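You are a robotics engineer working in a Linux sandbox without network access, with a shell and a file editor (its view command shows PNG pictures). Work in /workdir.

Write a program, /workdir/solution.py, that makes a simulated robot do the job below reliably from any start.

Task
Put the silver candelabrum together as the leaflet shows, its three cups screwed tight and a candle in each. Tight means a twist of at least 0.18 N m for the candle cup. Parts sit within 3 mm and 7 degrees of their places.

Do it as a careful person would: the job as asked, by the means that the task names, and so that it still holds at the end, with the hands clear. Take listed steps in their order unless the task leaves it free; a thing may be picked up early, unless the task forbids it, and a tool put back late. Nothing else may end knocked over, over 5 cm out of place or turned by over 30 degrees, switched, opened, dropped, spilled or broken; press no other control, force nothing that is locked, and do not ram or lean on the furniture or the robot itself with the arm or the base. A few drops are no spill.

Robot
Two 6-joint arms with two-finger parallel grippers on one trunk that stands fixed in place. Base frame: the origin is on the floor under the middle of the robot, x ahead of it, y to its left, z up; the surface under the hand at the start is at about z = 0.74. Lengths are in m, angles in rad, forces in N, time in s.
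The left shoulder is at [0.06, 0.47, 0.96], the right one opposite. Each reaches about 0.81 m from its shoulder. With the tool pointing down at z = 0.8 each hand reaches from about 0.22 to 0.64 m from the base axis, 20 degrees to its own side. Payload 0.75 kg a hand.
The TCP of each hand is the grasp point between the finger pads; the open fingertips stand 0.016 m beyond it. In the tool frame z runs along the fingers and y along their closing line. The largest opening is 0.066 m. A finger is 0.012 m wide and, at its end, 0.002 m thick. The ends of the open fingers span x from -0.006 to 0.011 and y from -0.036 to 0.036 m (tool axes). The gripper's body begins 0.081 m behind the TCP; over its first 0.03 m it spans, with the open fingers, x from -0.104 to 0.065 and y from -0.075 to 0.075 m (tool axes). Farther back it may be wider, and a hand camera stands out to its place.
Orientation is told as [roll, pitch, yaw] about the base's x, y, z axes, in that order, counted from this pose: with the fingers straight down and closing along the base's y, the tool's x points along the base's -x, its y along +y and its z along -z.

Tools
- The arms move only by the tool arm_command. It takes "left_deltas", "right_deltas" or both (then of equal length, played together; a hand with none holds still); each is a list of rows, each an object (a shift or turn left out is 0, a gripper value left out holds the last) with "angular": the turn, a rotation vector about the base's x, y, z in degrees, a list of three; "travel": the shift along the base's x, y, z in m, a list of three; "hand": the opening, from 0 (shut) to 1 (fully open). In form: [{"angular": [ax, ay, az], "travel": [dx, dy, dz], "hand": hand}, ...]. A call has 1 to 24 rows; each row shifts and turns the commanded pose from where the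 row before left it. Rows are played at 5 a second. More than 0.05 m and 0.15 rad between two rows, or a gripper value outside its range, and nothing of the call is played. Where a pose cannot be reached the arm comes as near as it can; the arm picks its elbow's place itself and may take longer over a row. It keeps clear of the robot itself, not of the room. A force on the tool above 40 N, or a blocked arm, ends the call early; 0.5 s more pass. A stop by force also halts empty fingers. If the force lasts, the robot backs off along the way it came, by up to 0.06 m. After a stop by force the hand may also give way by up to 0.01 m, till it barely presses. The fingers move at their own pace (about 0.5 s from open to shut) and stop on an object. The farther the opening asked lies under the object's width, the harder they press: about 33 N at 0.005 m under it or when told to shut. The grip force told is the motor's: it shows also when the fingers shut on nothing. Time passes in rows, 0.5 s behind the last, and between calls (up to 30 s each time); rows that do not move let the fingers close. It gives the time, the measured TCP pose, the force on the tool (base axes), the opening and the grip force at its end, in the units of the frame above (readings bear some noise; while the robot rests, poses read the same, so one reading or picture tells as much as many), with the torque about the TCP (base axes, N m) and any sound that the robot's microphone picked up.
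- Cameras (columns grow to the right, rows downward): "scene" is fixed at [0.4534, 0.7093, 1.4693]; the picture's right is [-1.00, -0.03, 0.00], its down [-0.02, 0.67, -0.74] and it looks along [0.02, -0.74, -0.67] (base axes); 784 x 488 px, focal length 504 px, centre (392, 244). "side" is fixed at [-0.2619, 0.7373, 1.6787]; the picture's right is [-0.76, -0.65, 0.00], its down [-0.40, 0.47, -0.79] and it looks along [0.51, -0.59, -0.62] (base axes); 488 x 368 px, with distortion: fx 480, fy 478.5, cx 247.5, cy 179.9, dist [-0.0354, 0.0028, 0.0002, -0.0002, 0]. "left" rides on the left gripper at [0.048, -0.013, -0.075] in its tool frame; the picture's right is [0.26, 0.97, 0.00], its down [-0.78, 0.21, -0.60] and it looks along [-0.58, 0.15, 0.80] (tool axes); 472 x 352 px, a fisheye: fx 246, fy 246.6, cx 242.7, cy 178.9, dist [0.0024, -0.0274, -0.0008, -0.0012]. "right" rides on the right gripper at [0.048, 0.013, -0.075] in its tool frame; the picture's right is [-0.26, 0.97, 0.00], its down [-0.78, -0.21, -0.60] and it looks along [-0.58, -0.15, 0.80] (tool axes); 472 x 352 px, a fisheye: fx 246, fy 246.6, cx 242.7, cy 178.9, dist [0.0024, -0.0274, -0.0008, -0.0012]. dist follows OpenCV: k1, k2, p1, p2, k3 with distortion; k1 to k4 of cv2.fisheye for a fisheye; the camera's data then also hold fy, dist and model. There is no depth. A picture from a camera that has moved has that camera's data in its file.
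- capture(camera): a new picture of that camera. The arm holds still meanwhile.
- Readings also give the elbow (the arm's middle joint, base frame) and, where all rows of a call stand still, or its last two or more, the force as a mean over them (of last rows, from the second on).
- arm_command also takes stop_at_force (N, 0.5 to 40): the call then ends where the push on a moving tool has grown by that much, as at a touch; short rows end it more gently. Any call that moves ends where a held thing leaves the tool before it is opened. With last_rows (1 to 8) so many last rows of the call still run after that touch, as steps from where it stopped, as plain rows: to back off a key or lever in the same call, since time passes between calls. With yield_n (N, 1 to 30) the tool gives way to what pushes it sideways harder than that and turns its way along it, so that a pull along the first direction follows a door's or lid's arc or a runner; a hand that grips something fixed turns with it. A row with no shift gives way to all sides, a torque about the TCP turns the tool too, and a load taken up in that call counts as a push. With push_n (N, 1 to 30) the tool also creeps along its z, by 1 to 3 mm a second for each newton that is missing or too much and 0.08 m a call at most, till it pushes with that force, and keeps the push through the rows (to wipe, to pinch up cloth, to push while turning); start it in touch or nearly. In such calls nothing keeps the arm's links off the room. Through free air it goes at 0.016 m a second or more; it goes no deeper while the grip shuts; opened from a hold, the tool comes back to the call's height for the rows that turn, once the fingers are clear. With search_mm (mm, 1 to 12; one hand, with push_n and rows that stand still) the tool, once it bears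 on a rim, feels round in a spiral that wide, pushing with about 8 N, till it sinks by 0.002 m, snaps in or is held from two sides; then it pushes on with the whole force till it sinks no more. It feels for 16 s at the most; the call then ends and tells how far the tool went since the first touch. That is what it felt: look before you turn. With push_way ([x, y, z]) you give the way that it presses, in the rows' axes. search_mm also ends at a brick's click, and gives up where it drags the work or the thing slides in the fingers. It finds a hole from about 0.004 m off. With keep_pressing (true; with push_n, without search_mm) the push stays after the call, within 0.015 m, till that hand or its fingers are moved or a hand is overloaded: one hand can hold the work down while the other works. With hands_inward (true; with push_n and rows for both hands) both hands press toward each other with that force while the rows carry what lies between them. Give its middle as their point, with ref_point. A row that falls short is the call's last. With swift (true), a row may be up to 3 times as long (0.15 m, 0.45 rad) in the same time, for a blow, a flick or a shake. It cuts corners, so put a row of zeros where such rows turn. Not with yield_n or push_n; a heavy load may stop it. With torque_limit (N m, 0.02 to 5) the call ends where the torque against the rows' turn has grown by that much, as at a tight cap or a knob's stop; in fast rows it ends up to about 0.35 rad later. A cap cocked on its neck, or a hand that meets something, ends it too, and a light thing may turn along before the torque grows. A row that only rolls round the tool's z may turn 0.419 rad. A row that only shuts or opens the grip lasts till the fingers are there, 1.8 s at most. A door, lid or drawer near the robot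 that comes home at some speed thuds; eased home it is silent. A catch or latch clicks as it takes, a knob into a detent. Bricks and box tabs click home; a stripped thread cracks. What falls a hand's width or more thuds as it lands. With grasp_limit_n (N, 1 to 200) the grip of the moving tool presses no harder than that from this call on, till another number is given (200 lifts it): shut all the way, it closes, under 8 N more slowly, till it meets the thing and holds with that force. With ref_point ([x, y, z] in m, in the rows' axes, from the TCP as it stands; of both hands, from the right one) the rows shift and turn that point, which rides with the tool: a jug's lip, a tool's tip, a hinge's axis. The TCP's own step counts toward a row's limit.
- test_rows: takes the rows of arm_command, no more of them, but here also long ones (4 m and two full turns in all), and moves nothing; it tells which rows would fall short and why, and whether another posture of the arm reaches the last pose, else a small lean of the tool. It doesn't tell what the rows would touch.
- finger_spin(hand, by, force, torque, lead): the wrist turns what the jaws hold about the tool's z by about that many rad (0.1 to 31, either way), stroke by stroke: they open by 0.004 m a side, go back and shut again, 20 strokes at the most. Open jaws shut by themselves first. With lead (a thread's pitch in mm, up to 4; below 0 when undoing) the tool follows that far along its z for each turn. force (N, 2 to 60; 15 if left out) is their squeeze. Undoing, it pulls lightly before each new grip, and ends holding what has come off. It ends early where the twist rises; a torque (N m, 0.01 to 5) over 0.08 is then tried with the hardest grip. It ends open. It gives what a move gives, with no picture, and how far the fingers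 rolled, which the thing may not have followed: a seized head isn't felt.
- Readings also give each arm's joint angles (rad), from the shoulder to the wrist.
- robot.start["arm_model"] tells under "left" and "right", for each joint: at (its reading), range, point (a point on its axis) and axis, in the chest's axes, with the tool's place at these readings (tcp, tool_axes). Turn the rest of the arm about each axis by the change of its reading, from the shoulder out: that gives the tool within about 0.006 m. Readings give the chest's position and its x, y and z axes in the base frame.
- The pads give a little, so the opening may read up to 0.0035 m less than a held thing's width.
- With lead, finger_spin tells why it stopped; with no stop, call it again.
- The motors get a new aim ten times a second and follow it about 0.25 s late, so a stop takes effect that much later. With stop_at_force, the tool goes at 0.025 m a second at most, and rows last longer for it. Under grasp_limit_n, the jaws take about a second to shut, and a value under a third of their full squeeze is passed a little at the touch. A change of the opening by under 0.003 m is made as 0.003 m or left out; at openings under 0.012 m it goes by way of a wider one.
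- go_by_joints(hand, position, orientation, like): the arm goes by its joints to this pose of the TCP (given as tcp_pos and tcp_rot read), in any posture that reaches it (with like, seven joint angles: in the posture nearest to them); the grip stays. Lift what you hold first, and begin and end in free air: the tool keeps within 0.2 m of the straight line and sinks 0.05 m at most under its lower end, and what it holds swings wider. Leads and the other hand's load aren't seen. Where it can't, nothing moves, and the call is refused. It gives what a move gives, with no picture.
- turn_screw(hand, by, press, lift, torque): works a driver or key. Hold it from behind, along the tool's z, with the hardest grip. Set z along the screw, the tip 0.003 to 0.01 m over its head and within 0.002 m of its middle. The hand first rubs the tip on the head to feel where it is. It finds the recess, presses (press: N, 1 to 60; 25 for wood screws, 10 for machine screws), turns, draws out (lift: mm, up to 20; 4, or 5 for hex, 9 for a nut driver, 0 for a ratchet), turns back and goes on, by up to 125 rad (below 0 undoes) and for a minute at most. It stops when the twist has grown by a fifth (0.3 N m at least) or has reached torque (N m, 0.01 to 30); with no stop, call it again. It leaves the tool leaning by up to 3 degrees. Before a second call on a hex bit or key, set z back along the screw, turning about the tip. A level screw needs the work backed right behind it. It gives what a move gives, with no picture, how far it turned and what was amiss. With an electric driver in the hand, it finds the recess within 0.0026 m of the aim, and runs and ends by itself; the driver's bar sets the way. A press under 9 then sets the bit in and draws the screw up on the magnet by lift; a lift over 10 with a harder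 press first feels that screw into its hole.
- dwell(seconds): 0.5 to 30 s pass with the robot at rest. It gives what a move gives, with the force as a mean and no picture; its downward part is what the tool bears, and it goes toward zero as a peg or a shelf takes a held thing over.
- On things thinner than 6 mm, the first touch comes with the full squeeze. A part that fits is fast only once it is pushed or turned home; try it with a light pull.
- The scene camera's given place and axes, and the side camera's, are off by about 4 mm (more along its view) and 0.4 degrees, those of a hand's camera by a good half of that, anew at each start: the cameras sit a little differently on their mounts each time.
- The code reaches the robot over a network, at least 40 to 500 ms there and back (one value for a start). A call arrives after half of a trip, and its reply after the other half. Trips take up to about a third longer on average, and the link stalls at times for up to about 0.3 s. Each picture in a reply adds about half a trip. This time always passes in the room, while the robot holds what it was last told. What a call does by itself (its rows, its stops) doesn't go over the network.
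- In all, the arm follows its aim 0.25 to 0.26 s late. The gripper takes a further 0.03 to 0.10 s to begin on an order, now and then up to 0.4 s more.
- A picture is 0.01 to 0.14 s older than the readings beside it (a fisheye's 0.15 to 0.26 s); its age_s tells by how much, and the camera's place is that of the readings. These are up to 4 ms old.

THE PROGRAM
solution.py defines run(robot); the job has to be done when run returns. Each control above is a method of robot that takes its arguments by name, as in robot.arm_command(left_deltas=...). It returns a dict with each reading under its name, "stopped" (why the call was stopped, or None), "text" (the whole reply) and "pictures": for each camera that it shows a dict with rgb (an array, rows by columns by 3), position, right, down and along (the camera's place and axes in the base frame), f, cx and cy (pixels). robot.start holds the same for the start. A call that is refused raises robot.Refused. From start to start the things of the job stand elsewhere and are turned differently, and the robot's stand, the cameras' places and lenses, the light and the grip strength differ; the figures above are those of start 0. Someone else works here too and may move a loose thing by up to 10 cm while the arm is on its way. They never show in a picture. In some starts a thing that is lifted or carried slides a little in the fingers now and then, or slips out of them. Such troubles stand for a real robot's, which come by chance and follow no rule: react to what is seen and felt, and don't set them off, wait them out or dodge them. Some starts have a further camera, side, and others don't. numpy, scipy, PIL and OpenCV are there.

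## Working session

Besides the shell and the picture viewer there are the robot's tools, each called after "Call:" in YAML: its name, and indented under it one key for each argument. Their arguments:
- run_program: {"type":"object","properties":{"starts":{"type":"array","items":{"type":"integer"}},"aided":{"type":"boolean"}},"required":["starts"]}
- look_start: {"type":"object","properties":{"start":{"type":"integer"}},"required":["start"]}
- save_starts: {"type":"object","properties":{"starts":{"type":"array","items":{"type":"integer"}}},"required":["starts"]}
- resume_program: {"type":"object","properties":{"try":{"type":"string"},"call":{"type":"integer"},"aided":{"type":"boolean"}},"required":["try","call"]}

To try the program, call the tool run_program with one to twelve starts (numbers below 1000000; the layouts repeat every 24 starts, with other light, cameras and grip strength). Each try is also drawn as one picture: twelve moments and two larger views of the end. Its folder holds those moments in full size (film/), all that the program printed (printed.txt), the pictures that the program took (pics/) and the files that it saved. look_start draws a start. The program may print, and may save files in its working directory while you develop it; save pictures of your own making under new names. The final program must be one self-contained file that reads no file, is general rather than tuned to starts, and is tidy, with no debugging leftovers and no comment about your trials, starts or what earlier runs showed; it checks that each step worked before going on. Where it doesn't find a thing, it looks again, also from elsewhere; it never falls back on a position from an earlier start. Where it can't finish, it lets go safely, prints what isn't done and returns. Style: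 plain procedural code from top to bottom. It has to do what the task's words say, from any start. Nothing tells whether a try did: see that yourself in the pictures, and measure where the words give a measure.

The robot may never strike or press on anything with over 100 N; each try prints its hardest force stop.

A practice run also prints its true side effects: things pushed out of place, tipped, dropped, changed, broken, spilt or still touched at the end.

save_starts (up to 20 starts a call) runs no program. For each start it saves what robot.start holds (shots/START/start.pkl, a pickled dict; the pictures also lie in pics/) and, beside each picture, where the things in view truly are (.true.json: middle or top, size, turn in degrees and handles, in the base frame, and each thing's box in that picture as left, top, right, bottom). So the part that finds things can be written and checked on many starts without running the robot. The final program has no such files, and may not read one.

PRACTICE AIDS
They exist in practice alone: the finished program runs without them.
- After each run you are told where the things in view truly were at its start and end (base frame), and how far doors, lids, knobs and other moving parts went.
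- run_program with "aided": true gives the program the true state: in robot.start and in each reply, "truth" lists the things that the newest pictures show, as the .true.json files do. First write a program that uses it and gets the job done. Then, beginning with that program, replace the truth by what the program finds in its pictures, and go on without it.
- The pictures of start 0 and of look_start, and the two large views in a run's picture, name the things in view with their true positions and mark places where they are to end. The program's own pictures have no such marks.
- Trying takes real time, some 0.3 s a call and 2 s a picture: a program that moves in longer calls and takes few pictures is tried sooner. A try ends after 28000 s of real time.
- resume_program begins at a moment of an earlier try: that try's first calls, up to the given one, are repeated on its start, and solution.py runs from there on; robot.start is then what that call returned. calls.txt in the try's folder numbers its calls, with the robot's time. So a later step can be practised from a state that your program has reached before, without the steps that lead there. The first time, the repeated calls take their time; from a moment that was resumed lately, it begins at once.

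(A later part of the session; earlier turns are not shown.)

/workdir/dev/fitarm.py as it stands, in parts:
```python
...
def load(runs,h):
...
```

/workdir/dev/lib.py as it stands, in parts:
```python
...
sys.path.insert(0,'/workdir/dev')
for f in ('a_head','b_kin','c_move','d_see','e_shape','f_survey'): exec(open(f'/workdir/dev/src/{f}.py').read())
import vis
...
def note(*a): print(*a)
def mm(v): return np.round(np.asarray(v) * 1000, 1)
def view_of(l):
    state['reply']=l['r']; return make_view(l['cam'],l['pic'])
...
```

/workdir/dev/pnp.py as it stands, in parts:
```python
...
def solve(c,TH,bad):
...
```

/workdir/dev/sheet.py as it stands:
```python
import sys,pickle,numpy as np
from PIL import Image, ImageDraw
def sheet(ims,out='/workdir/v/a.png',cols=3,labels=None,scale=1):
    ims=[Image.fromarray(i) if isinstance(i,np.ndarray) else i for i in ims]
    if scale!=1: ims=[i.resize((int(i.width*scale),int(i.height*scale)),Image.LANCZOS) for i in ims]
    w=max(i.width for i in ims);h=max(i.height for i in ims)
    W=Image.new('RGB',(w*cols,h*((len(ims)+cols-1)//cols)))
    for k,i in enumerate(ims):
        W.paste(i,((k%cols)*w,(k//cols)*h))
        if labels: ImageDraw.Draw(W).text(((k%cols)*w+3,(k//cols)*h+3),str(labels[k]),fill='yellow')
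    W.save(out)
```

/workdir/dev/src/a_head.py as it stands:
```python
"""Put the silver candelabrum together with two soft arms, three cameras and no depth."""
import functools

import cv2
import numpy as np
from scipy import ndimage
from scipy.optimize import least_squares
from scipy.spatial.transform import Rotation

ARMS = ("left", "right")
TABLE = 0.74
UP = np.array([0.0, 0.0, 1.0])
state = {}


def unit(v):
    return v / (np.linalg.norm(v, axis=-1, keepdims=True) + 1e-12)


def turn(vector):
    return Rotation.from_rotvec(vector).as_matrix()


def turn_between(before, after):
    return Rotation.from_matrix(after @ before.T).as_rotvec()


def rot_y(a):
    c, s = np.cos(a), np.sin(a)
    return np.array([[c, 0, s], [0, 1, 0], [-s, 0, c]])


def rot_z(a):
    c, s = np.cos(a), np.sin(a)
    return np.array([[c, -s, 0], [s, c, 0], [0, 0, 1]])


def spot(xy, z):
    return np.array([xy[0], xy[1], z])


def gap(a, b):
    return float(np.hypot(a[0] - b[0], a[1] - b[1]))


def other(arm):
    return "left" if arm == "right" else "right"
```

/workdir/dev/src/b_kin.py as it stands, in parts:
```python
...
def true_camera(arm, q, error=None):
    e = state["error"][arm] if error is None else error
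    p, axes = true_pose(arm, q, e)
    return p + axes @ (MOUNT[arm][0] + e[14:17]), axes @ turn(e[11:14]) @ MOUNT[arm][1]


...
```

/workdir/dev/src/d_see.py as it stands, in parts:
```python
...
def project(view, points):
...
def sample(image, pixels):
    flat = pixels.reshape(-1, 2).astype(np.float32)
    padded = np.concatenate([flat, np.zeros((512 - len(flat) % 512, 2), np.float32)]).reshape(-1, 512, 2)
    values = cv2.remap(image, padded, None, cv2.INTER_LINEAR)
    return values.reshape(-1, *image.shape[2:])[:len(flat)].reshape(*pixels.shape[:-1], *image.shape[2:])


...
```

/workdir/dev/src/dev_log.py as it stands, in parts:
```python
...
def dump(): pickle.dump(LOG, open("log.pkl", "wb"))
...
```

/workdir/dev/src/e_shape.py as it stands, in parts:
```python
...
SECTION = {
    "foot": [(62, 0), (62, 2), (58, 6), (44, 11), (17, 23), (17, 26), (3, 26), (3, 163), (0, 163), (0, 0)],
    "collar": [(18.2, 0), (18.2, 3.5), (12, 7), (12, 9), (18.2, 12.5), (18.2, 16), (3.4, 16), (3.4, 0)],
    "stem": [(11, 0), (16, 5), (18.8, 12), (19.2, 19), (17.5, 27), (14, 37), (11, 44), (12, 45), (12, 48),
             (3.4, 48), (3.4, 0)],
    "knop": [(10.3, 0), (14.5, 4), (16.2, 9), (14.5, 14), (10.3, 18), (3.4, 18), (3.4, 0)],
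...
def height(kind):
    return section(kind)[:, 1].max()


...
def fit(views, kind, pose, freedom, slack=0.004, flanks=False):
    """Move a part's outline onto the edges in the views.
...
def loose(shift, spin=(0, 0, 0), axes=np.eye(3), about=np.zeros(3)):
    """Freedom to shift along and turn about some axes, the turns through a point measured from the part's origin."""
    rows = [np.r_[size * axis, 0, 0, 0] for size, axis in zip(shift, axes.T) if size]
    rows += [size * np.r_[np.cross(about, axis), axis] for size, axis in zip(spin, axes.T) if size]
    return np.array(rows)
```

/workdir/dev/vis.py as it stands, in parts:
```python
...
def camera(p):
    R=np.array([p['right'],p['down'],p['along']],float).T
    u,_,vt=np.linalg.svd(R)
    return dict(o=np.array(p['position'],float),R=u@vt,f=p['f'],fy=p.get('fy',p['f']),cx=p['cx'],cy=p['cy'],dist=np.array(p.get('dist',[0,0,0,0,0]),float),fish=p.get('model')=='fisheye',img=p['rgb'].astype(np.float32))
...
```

Call:
run_program:
  starts: [0,2,6,9,13,17]
  aided: true

```text
start 0: the program ran to its end; ended at 129 s after 73 calls; force stops 0; side effects: none; picture: runs/012_start0/film.png
truly, at the start (base frame, m): candelabrum foot middle [0.458, -0.026, 0.822], turned 48.0 degrees; reel collar middle [0.467, 0.201, 0.748], turned -30.0 degrees; fluted stem middle [0.399, 0.108, 0.764], turned -119.0 degrees; gilt knop middle [0.617, 0.115, 0.749], turned 125.0 degrees; silver branch middle [0.533, 0.323, 0.753], turned 5.0 degrees; plain riser middle [0.542, 0.123, 0.753], turned 148.0 degrees; drip pan middle [0.298, -0.101, 0.745], turned 4.0 degrees; gilt nozzle middle [0.32, 0.015, 0.751], turned 147.0 degrees; red candle middle [0.528, -0.302, 0.779], turned -95.0 degrees; drip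 pan middle [0.331, -0.269, 0.745], turned -71.0 degrees; gilt nozzle middle [0.471, -0.214, 0.751], turned -25.0 degrees; red candle middle [0.452, -0.359, 0.779], turned 4.0 degrees; drip pan middle [0.35, -0.384, 0.745], turned -87.0 degrees; gilt nozzle middle [0.498, -0.408, 0.751], turned 83.0 degrees; red candle middle [0.615, -0.005, 0.779], turned -133.0 degrees; candle cup middle [0.629, -0.116, 0.758], turned 174.0 degrees
truly, at the end (base frame, m): candelabrum foot middle [0.458, -0.026, 0.822], turned 48.0 degrees; reel collar middle [0.467, 0.201, 0.748], turned -30.0 degrees; fluted stem middle [0.399, 0.108, 0.764], turned -119.0 degrees; gilt knop middle [0.617, 0.115, 0.749], turned 125.0 degrees; silver branch middle [0.533, 0.323, 0.753], turned 5.0 degrees; plain riser middle [0.542, 0.123, 0.753], turned 148.0 degrees; drip pan middle [0.298, -0.101, 0.745], turned 4.0 degrees; gilt nozzle middle [0.32, 0.015, 0.751], turned 147.0 degrees; red candle middle [0.528, -0.302, 0.779], turned -95.0 degrees; drip pan middle [0.331, -0.269, 0.745], turned -71.0 degrees; gilt nozzle middle [0.471, -0.214, 0.751], turned -25.0 degrees; red candle middle [0.452, -0.359, 0.779], turned 4.0 degrees; drip pan middle [0.35, -0.384, 0.745], turned -87.0 degrees; gilt nozzle middle [0.498, -0.408, 0.751], turned 83.0 degrees; red candle middle [0.615, -0.005, 0.779], turned -133.0 degrees; candle cup middle [0.629, -0.116, 0.758], turned 174.0 degrees

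start 2: the program ran to its end; ended at 125 s after 73 calls; force stops 0; side effects: none; picture: runs/012_start2/film.png
truly, at the start (base frame, m): candelabrum foot middle [0.551, 0.002, 0.822], turned -67.0 degrees; reel collar middle [0.316, 0.016, 0.748], turned -160.0 degrees; fluted stem middle [0.348, 0.206, 0.764], turned 148.0 degrees; gilt knop middle [0.661, 0.122, 0.749], turned -152.0 degrees; silver branch middle [0.487, 0.28, 0.754], turned 107.0 degrees; plain riser middle [0.461, -0.188, 0.753], turned -177.0 degrees; drip pan middle [0.385, -0.51, 0.745], turned -38.0 degrees; gilt nozzle middle [0.41, 0.042, 0.751], turned -35.0 degrees; red candle middle [0.691, -0.403, 0.779], turned -111.0 degrees; drip pan middle [0.477, -0.472, 0.745], turned 143.0 degrees; gilt nozzle middle [0.703, -0.301, 0.751], turned 70.0 degrees; red candle middle [0.405, -0.396, 0.779], turned 91.0 degrees; drip pan middle [0.356, -0.13, 0.745], turned 163.0 degrees; gilt nozzle middle [0.334, -0.349, 0.751], turned 159.0 degrees; red candle middle [0.38, -0.261, 0.779], turned -71.0 degrees; candle cup middle [0.53, -0.146, 0.758], turned 168.0 degrees
truly, at the end (base frame, m): candelabrum foot middle [0.551, 0.002, 0.822], turned -67.0 degrees; reel collar middle [0.316, 0.016, 0.748], turned -160.0 degrees; fluted stem middle [0.348, 0.206, 0.764], turned 148.0 degrees; gilt knop middle [0.661, 0.122, 0.749], turned -152.0 degrees; silver branch middle [0.487, 0.28, 0.754], turned 107.0 degrees; plain riser middle [0.461, -0.188, 0.753], turned -177.0 degrees; drip pan middle [0.385, -0.51, 0.745], turned -38.0 degrees; gilt nozzle middle [0.41, 0.042, 0.751], turned -35.0 degrees; red candle middle [0.691, -0.403, 0.779], turned -111.0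 degrees; drip pan middle [0.477, -0.472, 0.745], turned 143.0 degrees; gilt nozzle middle [0.703, -0.301, 0.751], turned 70.0 degrees; red candle middle [0.405, -0.396, 0.779], turned 91.0 degrees; drip pan middle [0.356, -0.13, 0.745], turned 163.0 degrees; gilt nozzle middle [0.334, -0.349, 0.751], turned 159.0 degrees; red candle middle [0.38, -0.261, 0.779], turned -71.0 degrees; candle cup middle [0.53, -0.146, 0.758], turned 168.0 degrees

start 6: the program ran to its end; ended at 130 s after 73 calls; force stops 0; side effects: none; picture: runs/012_start6/film.png
truly, at the start (base frame, m): candelabrum foot middle [0.446, 0.085, 0.822], turned -56.0 degrees; reel collar middle [0.394, 0.547, 0.748], turned 27.0 degrees; fluted stem middle [0.33, 0.271, 0.764], turned -76.0 degrees; gilt knop middle [0.44, 0.255, 0.749], turned -129.0 degrees; silver branch middle [0.53, 0.404, 0.762], turned 89.0 degrees; plain riser middle [0.308, 0.397, 0.753], turned -127.0 degrees; drip pan middle [0.591, 0.023, 0.745], turned 140.0 degrees; gilt nozzle middle [0.307, 0.153, 0.751], turned -59.0 degrees; red candle middle [0.581, 0.148, 0.779], turned -153.0 degrees; drip pan middle [0.345, -0.34, 0.745], turned 72.0 degrees; gilt nozzle middle [0.475, -0.047, 0.751], turned 123.0 degrees; red candle middle [0.678, -0.202, 0.779], turned 166.0 degrees; drip pan middle [0.539, -0.353, 0.745], turned -42.0 degrees; gilt nozzle middle [0.431, -0.244, 0.751], turned -149.0 degrees; red candle middle [0.537, -0.062, 0.779], turned -156.0 degrees; candle cup middle [0.69, -0.254, 0.758], turned -176.0 degrees
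truly, at the end (base frame, m): candelabrum foot middle [0.446, 0.085, 0.822], turned -56.0 degrees; reel collar middle [0.394, 0.547, 0.748], turned 27.0 degrees; fluted stem middle [0.33, 0.271, 0.764], turned -76.0 degrees; gilt knop middle [0.44, 0.255, 0.749], turned -129.0 degrees; silver branch middle [0.53, 0.404, 0.762], turned 89.0 degrees; plain riser middle [0.308, 0.397, 0.753], turned -127.0 degrees; drip pan middle [0.591, 0.023, 0.745], turned 140.0 degrees; gilt nozzle middle [0.307, 0.153, 0.751], turned -59.0 degrees; red candle middle [0.581, 0.148, 0.779], turned -153.0 degrees; drip pan middle [0.345, -0.34, 0.745], turned 72.0 degrees; gilt nozzle middle [0.475, -0.047, 0.751], turned 123.0 degrees; red candle middle [0.678, -0.202, 0.779], turned 166.0 degrees; drip pan middle [0.539, -0.353, 0.745], turned -42.0 degrees; gilt nozzle middle [0.431, -0.244, 0.751], turned -149.0 degrees; red candle middle [0.537, -0.062, 0.779], turned -156.0 degrees; candle cup middle [0.69, -0.254, 0.758], turned -176.0 degrees

start 9: the program ran to its end; ended at 138 s after 73 calls; force stops 0; side effects: none; picture: runs/012_start9/film.png
truly, at the start (base frame, m): candelabrum foot middle [0.335, -0.169, 0.822], turned -11.0 degrees; reel collar middle [0.322, 0.359, 0.748], turned 144.0 degrees; fluted stem middle [0.355, 0.291, 0.764], turned -178.0 degrees; gilt knop middle [0.488, 0.149, 0.749], turned 62.0 degrees; silver branch middle [0.51, 0.423, 0.753], turned 153.0 degrees; plain riser middle [0.552, 0.241, 0.753], turned -69.0 degrees; drip pan middle [0.321, -0.33, 0.745], turned 173.0 degrees; gilt nozzle middle [0.459, -0.025, 0.751], turned 25.0 degrees; red candle middle [0.457, -0.275, 0.779], turned -109.0 degrees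; drip pan middle [0.325, 0.171, 0.745], turned 40.0 degrees; gilt nozzle middle [0.384, -0.002, 0.751], turned 57.0 degrees; red candle middle [0.549, -0.016, 0.779], turned 132.0 degrees; drip pan middle [0.588, -0.32, 0.745], turned 113.0 degrees; gilt nozzle middle [0.656, -0.229, 0.751], turned 91.0 degrees; red candle middle [0.593, 0.145, 0.779], turned 178.0 degrees; candle cup middle [0.59, 0.063, 0.758], turned 171.0 degrees
truly, at the end (base frame, m): candelabrum foot middle [0.335, -0.169, 0.822], turned -11.0 degrees; reel collar middle [0.322, 0.359, 0.748], turned 144.0 degrees; fluted stem middle [0.355, 0.291, 0.764], turned -178.0 degrees; gilt knop middle [0.488, 0.149, 0.749], turned 62.0 degrees; silver branch middle [0.51, 0.423, 0.753], turned 153.0 degrees; plain riser middle [0.552, 0.241, 0.753], turned -69.0 degrees; drip pan middle [0.321, -0.33, 0.745], turned 173.0 degrees; gilt nozzle middle [0.459, -0.025, 0.751], turned 25.0 degrees; red candle middle [0.457, -0.275, 0.779], turned -109.0 degrees; drip pan middle [0.325, 0.171, 0.745], turned 40.0 degrees; gilt nozzle middle [0.384, -0.002, 0.751], turned 57.0 degrees; red candle middle [0.549, -0.016, 0.779], turned 132.0 degrees; drip pan middle [0.588, -0.32, 0.745], turned 113.0 degrees; gilt nozzle middle [0.656, -0.229, 0.751], turned 91.0 degrees; red candle middle [0.593, 0.145, 0.779], turned 178.0 degrees; candle cup middle [0.59, 0.063, 0.758], turned 171.0 degrees

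start 13: the program ran to its end; ended at 119 s after 73 calls; force stops 0; side effects: none; picture: runs/012_start13/film.png
truly, at the start (base frame, m): candelabrum foot middle [0.368, -0.098, 0.822], turned 94.0 degrees; reel collar middle [0.306, 0.209, 0.748], turned -35.0 degrees; fluted stem middle [0.627, 0.128, 0.764], turned -30.0 degrees; gilt knop middle [0.513, 0.345, 0.749], turned -151.0 degrees; silver branch middle [0.423, 0.055, 0.753], turned 143.0 degrees; plain riser middle [0.432, 0.388, 0.753], turned -97.0 degrees; drip pan middle [0.494, -0.492, 0.745], turned -137.0 degrees; gilt nozzle middle [0.621, 0.03, 0.751], turned 103.0 degrees; red candle middle [0.516, -0.131, 0.779], turned -109.0 degrees; drip pan middle [0.459, -0.223, 0.745], turned -145.0 degrees; gilt nozzle middle [0.395, -0.44, 0.751], turned 130.0 degrees; red candle middle [0.639, -0.124, 0.779], turned 21.0 degrees; drip pan middle [0.367, -0.334, 0.745], turned -150.0 degrees; gilt nozzle middle [0.649, -0.4, 0.751], turned 89.0 degrees; red candle middle [0.718, -0.417, 0.779], turned 18.0 degrees; candle cup middle [0.336, -0.221, 0.758], turned -94.0 degrees
truly, at the end (base frame, m): candelabrum foot middle [0.368, -0.098, 0.822], turned 94.0 degrees; reel collar middle [0.306, 0.209, 0.748], turned -35.0 degrees; fluted stem middle [0.627, 0.128, 0.764], turned -30.0 degrees; gilt knop middle [0.513, 0.345, 0.749], turned -151.0 degrees; silver branch middle [0.423, 0.055, 0.753], turned 143.0 degrees; plain riser middle [0.432, 0.388, 0.753], turned -97.0 degrees; drip pan middle [0.494, -0.492, 0.745], turned -137.0 degrees; gilt nozzle middle [0.621, 0.03, 0.751], turned 103.0 degrees; red candle middle [0.516, -0.131, 0.779], turned -109.0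 degrees; drip pan middle [0.459, -0.223, 0.745], turned -145.0 degrees; gilt nozzle middle [0.395, -0.44, 0.751], turned 130.0 degrees; red candle middle [0.639, -0.124, 0.779], turned 21.0 degrees; drip pan middle [0.367, -0.334, 0.745], turned -150.0 degrees; gilt nozzle middle [0.649, -0.4, 0.751], turned 89.0 degrees; red candle middle [0.718, -0.417, 0.779], turned 18.0 degrees; candle cup middle [0.336, -0.221, 0.758], turned -94.0 degrees

start 17: the program ran to its end; ended at 126 s after 73 calls; force stops 0; side effects: none; picture: runs/012_start17/film.png
truly, at the start (base frame, m): candelabrum foot middle [0.403, -0.215, 0.822], turned -7.0 degrees; reel collar middle [0.435, -0.016, 0.748], turned -167.0 degrees; fluted stem middle [0.52, -0.1, 0.764], turned 42.0 degrees; gilt knop middle [0.532, 0.043, 0.749], turned 57.0 degrees; silver branch middle [0.546, 0.296, 0.753], turned -115.0 degrees; plain riser middle [0.377, 0.138, 0.753], turned 53.0 degrees; drip pan middle [0.32, -0.512, 0.745], turned -168.0 degrees; gilt nozzle middle [0.328, 0.004, 0.751], turned -72.0 degrees; red candle middle [0.286, -0.27, 0.779], turned -4.0 degrees; drip pan middle [0.523, -0.257, 0.745], turned 26.0 degrees; gilt nozzle middle [0.618, 0.036, 0.751], turned 77.0 degrees; red candle middle [0.592, -0.104, 0.779], turned 80.0 degrees; drip pan middle [0.422, -0.486, 0.745], turned -125.0 degrees; gilt nozzle middle [0.758, -0.299, 0.751], turned -176.0 degrees; red candle middle [0.55, -0.18, 0.779], turned -135.0 degrees; candle cup middle [0.294, -0.37, 0.758], turned -31.0 degrees
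truly, at the end (base frame, m): candelabrum foot middle [0.403, -0.215, 0.822], turned -7.0 degrees; reel collar middle [0.435, -0.016, 0.748], turned -167.0 degrees; fluted stem middle [0.52, -0.1, 0.764], turned 42.0 degrees; gilt knop middle [0.532, 0.043, 0.749], turned 57.0 degrees; silver branch middle [0.546, 0.296, 0.753], turned -115.0 degrees; plain riser middle [0.377, 0.138, 0.753], turned 53.0 degrees; drip pan middle [0.32, -0.512, 0.745], turned -168.0 degrees; gilt nozzle middle [0.328, 0.004, 0.751], turned -72.0 degrees; red candle middle [0.286, -0.27, 0.779], turned -4.0 degrees; drip pan middle [0.523, -0.257, 0.745], turned 26.0 degrees; gilt nozzle middle [0.618, 0.036, 0.751], turned 77.0 degrees; red candle middle [0.592, -0.104, 0.779], turned 80.0 degrees; drip pan middle [0.422, -0.486, 0.745], turned -125.0 degrees; gilt nozzle middle [0.758, -0.299, 0.751], turned -176.0 degrees; red candle middle [0.55, -0.18, 0.779], turned -135.0 degrees; candle cup middle [0.294, -0.37, 0.758], turned -31.0 degrees
```

```bash
cd /workdir; cat runs/012_*/out.txt | cut -c1-200; ls -la runs/012_start0; df -h /workdir | tail -1
```

```text
   1.0 take_over left [0.1 0.2 0. ] []
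   1.8 take_over right [-0.3 -0.1  0.1] []
   0.8 take_over left [0. 0. 0.] []
   1.6 take_over right [0. 0. 0.] []
   0.8 take_over left [0.2 0.2 0. ] []
   1.6 take_over right [0. 0. 0.] []
   0.8 take_over left [-0.2  0.3  0.1] []
   1.6 take_over right [-0.1  0.   0. ] []
   0.8 take_over left [0.3 0.3 0. ] []
   1.7 take_over right [-0.1  0.1  0. ] []
   0.9 take_over left [-0.8  1.2 -0.1] []
   1.8 take_over right [-0.1 -0.1  0. ] []
total 18372
drwxr-xr-x  4 agent agent     4096 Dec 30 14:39 .
drwxr-xr-x 20 agent agent     4096 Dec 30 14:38 ..
-rw-r--r--  1 agent agent     1479 Jan  1  1970 calls.txt
drwxr-xr-x  2 agent agent     4096 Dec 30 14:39 film
-rw-r--r--  1 agent agent  1529114 Jan  1  1970 film.png
-rw-r--r--  1 agent agent 17225947 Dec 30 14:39 log.pkl
-rw-r--r--  1 agent agent       82 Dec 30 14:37 out.txt
drwxr-xr-x  2 agent agent     4096 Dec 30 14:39 pics
-rw-r--r--  1 agent agent        0 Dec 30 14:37 printed.txt
-rw-r--r--  1 agent agent    27207 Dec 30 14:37 solution.py
/dev/vda        252G  2.1G   80G   3% /
```

```bash
cd /workdir && cat >> dev/src/f_survey.py <<'EOF'


def plane(centre, half, step, z):
    """A level grid of points: rows run along x, columns along y."""
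    xs, ys = (c + np.arange(-round(h / step), round(h / step) + 1) * step for c, h in zip(centre, half))
    return np.stack(np.meshgrid(xs, ys, [z], indexing="ij"), -1)[:, :, 0].astype(np.float32)


def learn_mat(arm, views):
    """The mat's colour in this arm's camera."""
    ground = plane((0.45, 0.0), (0.15, 0.5), 0.01, TABLE).reshape(-1, 3)
    colours = []
    for view in views:
        pixels = project(view, ground[np.linalg.norm(ground - view["origin"], axis=1) < 0.45])
        colours.append(sample(view["rgb"], pixels)[sample(view["clear"], pixels) > 0.99])
    colours = np.log(np.concatenate(colours) + 4)
    state["mat"][arm] = np.median(colours - colours[:, 1:2], axis=0) + np.median(colours[:, 1])


def tints(view):
    """Per pixel, compared with the mat: how much redder, brighter and bluer it is."""
    if "tints" not in view:
        logs = np.log(cv2.GaussianBlur(view["rgb"], (0, 0), 0.7) + 4) - state["mat"][view["arm"]].astype(np.float32)
        view["tints"] = logs - logs[..., 1:2] * np.float32([1, 0, 1])
    return view["tints"]


def bare_mat(view):
    red, bright, blue = np.moveaxis(tints(view), -1, 0)
    return (red < 0.11) & (np.abs(blue) < 0.14) & (bright > -0.8) & (bright < 0.6)


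def grain(view, ground):
    """The mat's mottle as seen from straight above, and where it shows."""
    pixels = project(view, ground)
    mask = cv2.erode(cv2.medianBlur(bare_mat(view).astype(np.uint8), 5), np.ones((7, 7), np.uint8)) * view["clear"]
    drop = view["origin"][2] - TABLE
    shown = (sample(mask, pixels) > 0.99) & (np.linalg.norm(ground - view["origin"], axis=2) < 1.6 * drop)
    shown = shown.astype(np.float32)
    level = sample(np.log(view["rgb"].sum(2) + 10), pixels) * shown
    fine, coarse = (cv2.GaussianBlur(level, (0, 0), s) / (cv2.GaussianBlur(shown, (0, 0), s) + 1e-4) for s in (0.9, 3.5))
    shown = cv2.erode(shown, np.ones((5, 5), np.uint8))
    detail = (fine - coarse) * shown
    return np.tanh(detail / (2.5 * np.median(np.abs(detail[shown > 0])) + 1e-6)) if shown.any() else shown, shown


def best_shift(patch, around):
    scores = cv2.matchTemplate(around, patch, cv2.TM_CCORR)
    _, top, _, (j, i) = cv2.minMaxLoc(scores)
    if not (0 < i < len(scores) - 1 and 0 < j < len(scores) - 1):
        return None, 0.0
    under = around[i:i + len(patch), j:j + len(patch)]
    likeness = top / (np.sqrt((patch ** 2).sum() * (under ** 2).sum()) + 1e-9)
    lines = scores[i - 1:i + 2, j], scores[i, j - 1:j + 2]
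    fine = np.array([0.5 * (a - c) / (a - 2 * b + c - 1e-9) for a, b, c in lines])
    return np.array([i, j]) + fine - len(scores) // 2, likeness


def mat_matches(views, half, search, step=0.0015):
    """Rays of two views that meet the same bit of mat."""
    ground = plane((0.48, 0.0), (0.33, 0.7), step, TABLE)
    grains = [grain(view, ground) for view in views]
    half, search = round(half / step), round(search / step)
    wide = half + search
    matches = []
    for i, j in itertools.product(*(range(wide, size - wide, round(1.4 * half)) for size in ground.shape[:2])):
        inner, outer = (np.s_[i - n:i + n + 1, j - n:j + n + 1] for n in (half, wide))
        seen = [k for k, (_, shown) in enumerate(grains) if shown[inner].mean() > 0.5]
        seen.sort(key=lambda k: np.linalg.norm(views[k]["origin"] - ground[i, j]))
        for a, b in itertools.combinations(seen[:6], 2):
            shift, likeness = best_shift(grains[a][0][inner], grains[b][0][outer])
            if likeness > 0.25:
                ends = zip((a, b), (ground[i, j], ground[i, j] + spot(shift * step, 0)))
                matches.append(((a, b), [(p - views[k]["origin"]) @ views[k]["axes"] for k, p in ends], likeness))
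    return tuple(np.array(column) for column in zip(*matches))


def calibrate(views):
    """Find each arm's errors from the mat's mottle, which every view has to show in the same place."""
    spread = np.tile(np.r_[[0.012] * 3, [0.04] * 3, 0.007, 0.007, [0.006] * 3, [0.004] * 3, [0.002] * 3], 2)

    def cameras(x):
        errors = dict(zip(ARMS, (x * spread).reshape(2, -1)))
        return [np.array(c) for c in zip(*(true_camera(v["arm"], v["q"], errors[v["arm"]]) for v in views))]

    def misses(x, pairs, rays):
        origins, axes = (c[pairs] for c in cameras(x))
        rays = np.einsum("npij,npj->npi", axes, rays)
        hits = origins[..., :2] + rays[..., :2] * (TABLE - origins[..., 2:]) / rays[..., 2:]
        return hits[:, 0] - hits[:, 1]

    x = np.zeros(len(spread))
    for half, search, noise in ((0.04, 0.045, 0.003), (0.036, 0.02, 0.002), (0.03, 0.007, 0.0012), (0.03, 0.004, 0.001)):
        pairs, rays, likeness = mat_matches(views, half, search)
        for tolerance in np.geomspace(search, noise, 6):
            now = misses(x, pairs, rays)
            slopes = np.array([misses(x + 1e-3 * e, pairs, rays) - now for e in np.eye(len(x))]).reshape(len(x), -1) / 1e-3
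            weights = np.repeat(likeness ** 2 / (noise * (1 + (now ** 2).sum(1) / tolerance ** 2)) ** 2, 2)
            x -= np.linalg.solve(slopes * weights @ slopes.T + np.eye(len(x)), slopes * weights @ now.ravel() + x)
        state["error"] = dict(zip(ARMS, (x * spread).reshape(2, -1)))
        for view, origin, axes in zip(views, *cameras(x)):
            view["origin"], view["axes"] = origin, axes
        note("calibrate", len(pairs), mm(np.percentile(np.linalg.norm(now, axis=1), [25, 50, 75])), np.median(likeness).round(2))  # dev
    return float(np.median(np.linalg.norm(now, axis=1)))
EOF
sed -i 's/^import functools/import functools\nimport itertools/' dev/src/a_head.py
cat >> dev/lib.py <<'EOF'
def load_survey(run,cal=None):
    L=pickle.load(open(f'/workdir/runs/{run}/log.pkl','rb')); state['mat']={}
    state['error']=cal or {h:np.zeros(17) for h in ARMS}
    V=[view_of(l) for l in L if l['cam'] in ARMS][:32]
    for h in ARMS: learn_mat(h,[v for v in V if v['arm']==h])
    T={}
    for l in L[:33]:
        for t in l['truth'] or []: T.setdefault((t['name'],tuple(t['centre'])),t)
    return V,list(T.values())
def kind_of(t): return [k for k in list(SECTION)+['branch'] if k in t['name'].split()[-1]][0] if t['name'].split()[-1] in list(SECTION)+['branch'] else None
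EOF
cat > dev/t_cal.py <<'EOF'
exec(open('/workdir/dev/lib.py').read())
import time
out={}
for s in (0,2,6,9,13,17):
    V,T=load_survey(f'012_start{s}'); t=time.time(); print('==',s); calibrate(V); print('time',round(time.time()-t,1))
    for h in ARMS: out[s,h]=state['error'][h]; print(h,mm(state['error'][h]))
    D={}
    for tr in T:
        k=kind_of(tr)
        if k in (None,'branch'): continue
        near=sorted(V,key=lambda v:np.linalg.norm(v['origin']-tr['centre']))[:14]
        pose,sh,n=fit(near,k,(spot(tr['centre'],TABLE),np.eye(3)),loose((.005,.005,.003)),slack=0.008,flanks=k=='candle')
        D.setdefault(k,[]).append(np.r_[tr['centre'][:2],pose[0]-spot(tr['centre'],TABLE),sh])
    A=np.concatenate(list(D.values())); M=np.zeros((2*len(A),3)); M[0::2,0]=1; M[1::2,1]=1; M[0::2,2]=-A[:,1]; M[1::2,2]=A[:,0]-.45
    g=np.linalg.lstsq(M,A[:,2:4].ravel(),rcond=None)[0]; r=A[:,2:4].ravel()-M@g
    print('gauge',mm(g),'xy rms',mm(r.std()),'z',{k:(float(mm(np.mean(v,0)[4])),round(float(np.mean(v,0)[5]),2)) for k,v in D.items()})
pickle.dump(out,open('/workdir/dev/cal2.pkl','wb'))
EOF
python3 dev/t_cal.py
```

```text
== 0
calibrate 1690 [0.5 0.8 1.3] 0.54
calibrate 2220 [0.4 0.8 1.3] 0.55
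calibrate 3343 [0.5 0.8 1.4] 0.58
calibrate 3461 [0.5 0.8 1.4] 0.58
time 8.5
left [ -5.    0.3   1.4  18.6 -26.4 -29.4  -1.6   0.3  -3.3   0.5   0.6  -3.8  -3.4  -0.6  -1.    2.   -1.5]
right [ -7.4   0.    9.5  30.6 -11.2 -24.4   0.6  -5.    3.3  -0.5   0.3  -0.4  -0.6  -0.2   2.3   0.6  -0.3]
gauge [2.4 1.5 1.2] xy rms 0.4 z {'foot': (1.9, 0.43), 'collar': (-0.4, 0.77), 'stem': (0.1, 0.86), 'knop': (-0.5, 0.66), 'riser': (-0.2, 0.76), 'pan': (0.2, 0.64), 'nozzle': (-0.7, 0.81), 'candle': (0.6, 0.81), 'cup': (-0.4, 0.79)}
== 2
calibrate 1695 [0.5 0.9 1.4] 0.58
calibrate 2174 [0.4 0.7 1.2] 0.61
calibrate 3201 [0.5 0.8 1.3] 0.63
calibrate 3322 [0.5 0.8 1.3] 0.63
time 8.1
left [  3.8  -1.3  -7.2 -12.9  40.4 -44.7  -4.    4.2   3.2  -0.2  -1.4  -0.7  -4.5  -0.5   0.5   0.1  -2.5]
right [  8.   -3.7   0.8 -30.1  -1.3 -19.9  -2.    4.   -3.2   0.2   0.5  -4.9  -1.5  -0.9  -3.2   3.    0.1]
gauge [-2.5 -1.6 -0.6] xy rms 0.3 z {'foot': (1.9, 0.47), 'collar': (-0.8, 0.7), 'stem': (0.1, 0.85), 'knop': (-0.2, 0.65), 'riser': (-0.8, 0.78), 'pan': (0.2, 0.59), 'nozzle': (-1.0, 0.76), 'candle': (1.0, 0.82), 'cup': (-0.3, 0.77)}
== 6
calibrate 1519 [0.5 0.8 1.4] 0.49
calibrate 2040 [0.5 0.8 1.4] 0.52
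calibrate 2988 [0.5 0.8 1.5] 0.54
calibrate 3132 [0.5 0.8 1.4] 0.56
time 7.9
left [  6.8  -1.8   1.5 -27.6  10.1 -72.7  -1.4  -0.3   0.5   0.8  -0.1  -1.4  -0.8  -0.7  -0.5   0.2  -1.3]
right [ -4.8 -13.4   0.8   9.7   9.   11.3   0.9  12.4  -0.5  -0.8  -0.4   1.8   1.1   0.2  -2.6  -1.4   3. ]
gauge [-1.8 -1.  -0.6] xy rms 0.3 z {'foot': (2.2, 0.41), 'collar': (-0.5, 0.76), 'stem': (-0.1, 0.85), 'knop': (0.1, 0.78), 'riser': (-0.3, 0.78), 'pan': (0.5, 0.61), 'nozzle': (-0.6, 0.78), 'candle': (1.0, 0.8), 'cup': (0.1, 0.81)}
== 9
calibrate 1791 [0.5 0.9 1.5] 0.56
calibrate 2376 [0.4 0.8 1.4] 0.59
calibrate 3471 [0.5 0.8 1.5] 0.6
calibrate 3520 [0.5 0.8 1.4] 0.62
time 8.1
left [-5.4 -3.3 -6.7 39.7 21.6  0.4  2.9  4.5  1.8 -0.6 -1.2  3.6 -2.4 -0.6  2.2  2.4 -1.9]
right [ 12.2   7.9  -1.  -14.3 -45.   36.6   1.9  -6.3  -1.8   0.6  -0.1  -2.2  -8.3   0.1   1.4   1.5  -0.6]
gauge [3.3 3.9 7.7] xy rms 0.3 z {'foot': (2.0, 0.44), 'collar': (-0.6, 0.75), 'stem': (-0.2, 0.78), 'knop': (0.5, 0.75), 'riser': (0.2, 0.74), 'pan': (0.1, 0.59), 'nozzle': (-0.7, 0.75), 'candle': (1.1, 0.78), 'cup': (0.5, 0.78)}
== 13
calibrate 1558 [0.5 0.9 1.5] 0.51
calibrate 2123 [0.5 0.8 1.5] 0.52
calibrate 3038 [0.5 0.9 1.6] 0.56
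calibrate 3068 [0.5 0.9 1.5] 0.57
time 7.9
left [ -7.8   6.8  -8.1  43.7  26.1 -23.8   2.8  -2.7  -2.3  -0.4  -0.8  -0.5  -3.9  -0.3  -1.5   0.8  -0.1]
right [-1.   7.  -1.5 20.8 14.9 -1.3  1.6 -6.8  2.3  0.4 -0.4  1.3 -1.5  0.2 -2.5 -1.9  2.5]
gauge [-2.7  3.5  4.9] xy rms 0.3 z {'foot': (2.1, 0.48), 'collar': (-0.3, 0.68), 'stem': (-0.3, 0.78), 'knop': (-0.3, 0.74), 'riser': (-0.6, 0.71), 'pan': (0.2, 0.58), 'nozzle': (-0.7, 0.77), 'candle': (0.9, 0.81), 'cup': (0.3, 0.82)}
== 17
calibrate 1667 [0.5 0.8 1.3] 0.56
calibrate 2246 [0.4 0.7 1.3] 0.58
calibrate 3176 [0.5 0.8 1.3] 0.6
calibrate 3319 [0.5 0.8 1.3] 0.61
time 8.0
left [  1.2   8.1  -2.3 -11.5 -17.1   3.   -2.1  -5.4   0.7  -0.    0.7   1.2  -3.5  -0.4   0.2   2.5  -0.7]
right [  1.3  10.1  -3.5 -12.5 -13.7 -60.7  -1.4  -7.4  -0.7   0.   -0.3  -3.2  -2.   -0.8  -1.6   0.7  -2.1]
gauge [ 3.7 -1.8 -2.1] xy rms 0.3 z {'foot': (2.0, 0.47), 'collar': (-0.1, 0.76), 'stem': (-0.2, 0.87), 'knop': (-0.2, 0.8), 'riser': (-0.1, 0.75), 'pan': (0.3, 0.58), 'nozzle': (-1.0, 0.76), 'candle': (0.6, 0.8), 'cup': (-0.2, 0.76)}
```

```bash
cd /workdir && cat > dev/src/g_find.py <<'EOF'

# ---------------------------------------------------------------- finding things

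CORNER = np.array([0.12, -0.72, TABLE])
EXTENT = np.array([0.74, 1.44])


def fuse(views, step, levels, reach):
    """For each cell of a grid over the table, the share of the views that show something other than mat there."""
    shape = (*np.round(EXTENT / step).astype(int), len(levels))
    votes, weights = np.zeros(shape, np.float32), np.zeros(shape, np.float32)
    for view in views:
        low, high = (np.clip(np.round((view["origin"] - CORNER + d)[:2] / step).astype(int), 0, shape[:2]) for d in (-reach, reach))
        xs, ys = (CORNER[k] + step * np.arange(low[k], high[k]) for k in (0, 1))
        cells = np.stack(np.meshgrid(xs, ys, TABLE + levels, indexing="ij"), -1).astype(np.float32)
        single = dict(view, origin=view["origin"].astype(np.float32), axes=view["axes"].astype(np.float32))
        marks = sample(np.dstack([~bare_mat(view) * view["clear"], view["clear"]]), project(single, cells))
        rays = single["origin"] - cells
        weight = np.maximum(rays[..., 2], 0) / (rays ** 2).sum(-1) ** 1.5
        votes[low[0]:high[0], low[1]:high[1]] += weight * marks[..., 0]
        weights[low[0]:high[0], low[1]:high[1]] += weight * marks[..., 1]
    return votes / (weights + 1e-6), weights
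EOF
sed -i "s/'f_survey')/'f_survey','g_find')/" dev/lib.py
cat >> dev/lib.py <<'EOF'
CAL2=pickle.load(open('/workdir/dev/cal2.pkl','rb'))
def cal_survey(s): return load_survey(f'012_start{s}',{h:CAL2[s,h].copy() for h in ARMS})
def top(a): return np.ascontiguousarray(a[::-1,::-1])
EOF
python3 - <<'EOF'
exec(open('/workdir/dev/lib.py').read())
import time
ims=[]
for s in (6,13):
    V,T=cal_survey(s); t=time.time(); F,W=fuse(V,0.002,np.arange(0.003,0.08,0.005),0.3); print(time.time()-t)
    ims.append(top((255*F[...,[1,4,8]]).astype(np.uint8)))
    t=time.time(); lv=np.arange(0.003,0.3,0.006); F,W=fuse(V,0.006,lv,0.5); print(time.time()-t)
    H=np.cumprod(F>0.8,2).sum(2)*6; ims.append(cv2.resize(top(cv2.applyColorMap(np.clip(H*1.5,0,255).astype(np.uint8),cv2.COLORMAP_TURBO)[...,::-1]),None,fx=3,fy=3,interpolation=0))
sheet(ims,cols=2)
for s in (0,2,6,9,13,17):
    V,T=cal_survey(s); out={}
    for tr in T:
        k=kind_of(tr)
        if k in ('collar','knop','nozzle','candle','pan'):
            c=spot(tr['centre'],TABLE); near=sorted(V,key=lambda v:np.linalg.norm(v['origin']-c))[:10]
            pose,_,_=fit(near,k,(c,np.eye(3)),loose((.005,.005,0)),slack=0.008,flanks=k=='candle')
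            r={'collar':.011,'knop':.012,'nozzle':.016,'candle':.005,'pan':.012}[k]; a=np.arange(12)*.52; P=pose[0]+np.stack([r*np.cos(a),r*np.sin(a),0*a+height(k)*(.85 if k=='candle' else 1)],1)
            out.setdefault(k,[]).extend([x for v in near for x in sample(tints(v),project(v,P))[sample(v['clear'],project(v,P))>.99]])
    print(s,{h:np.exp(state['mat'][h]).round() for h in ARMS},{k:np.percentile(v,[25,50,75],axis=0)[:,[0,2]].T.round(2).tolist() for k,v in out.items() if k in('collar','knop','nozzle','candle')})
EOF
```

```text
2.5067451000213623
1.5016825199127197
2.4345526695251465
1.5807886123657227
0 {'left': array([113., 129., 113.], dtype=float32), 'right': array([103., 116., 101.], dtype=float32)} {'collar': [[0.13, 0.13, 0.16], [0.09, 0.13, 0.13]], 'knop': [[0.19, 0.3, 0.34], [-0.65, -0.52, -0.33]], 'nozzle': [[0.14, 0.22, 0.32], [-0.54, -0.41, -0.04]], 'candle': [[1.28, 1.35, 1.39], [0.03, 0.05, 0.06]]}
2 {'left': array([106., 125., 111.], dtype=float32), 'right': array([106., 123., 109.], dtype=float32)} {'collar': [[0.16, 0.17, 0.17], [0.04, 0.04, 0.12]], 'knop': [[0.18, 0.31, 0.35], [-0.7, -0.54, -0.32]], 'nozzle': [[0.28, 0.32, 0.34], [-0.58, -0.54, -0.47]], 'candle': [[1.29, 1.35, 1.39], [0.03, 0.04, 0.05]]}
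6 {'left': array([115., 134., 117.], dtype=float32), 'right': array([106., 131., 119.], dtype=float32)} {'collar': [[0.16, 0.16, 0.17], [0.05, 0.08, 0.13]], 'knop': [[0.21, 0.27, 0.31], [-0.57, -0.46, -0.32]], 'nozzle': [[0.16, 0.18, 0.34], [-0.56, -0.2, 0.1]], 'candle': [[1.28, 1.33, 1.38], [0.04, 0.05, 0.06]]}
9 {'left': array([87., 99., 86.], dtype=float32), 'right': array([112., 126., 108.], dtype=float32)} {'collar': [[0.14, 0.14, 0.14], [0.15, 0.15, 0.15]], 'knop': [[0.21, 0.26, 0.29], [-0.43, -0.33, -0.22]], 'nozzle': [[0.3, 0.33, 0.33], [-0.58, -0.56, -0.47]], 'candle': [[1.28, 1.35, 1.39], [0.03, 0.05, 0.06]]}
13 {'left': array([135., 152., 132.], dtype=float32), 'right': array([121., 137., 119.], dtype=float32)} {'collar': [[0.12, 0.14, 0.17], [0.04, 0.09, 0.14]], 'knop': [[0.18, 0.23, 0.29], [-0.42, -0.3, -0.18]], 'nozzle': [[0.3, 0.32, 0.34], [-0.58, -0.55, -0.5]], 'candle': [[1.27, 1.33, 1.37], [0.04, 0.05, 0.06]]}
17 {'left': array([103., 120., 104.], dtype=float32), 'right': array([108., 126., 111.], dtype=float32)} {'collar': [[0.14, 0.17, 0.17], [0.05, 0.06, 0.15]], 'knop': [[0.18, 0.27, 0.33], [-0.7, -0.54, -0.33]], 'nozzle': [[0.31, 0.33, 0.34], [-0.61, -0.57, -0.51]], 'candle': [[1.26, 1.33, 1.37], [0.05, 0.06, 0.07]]}
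```

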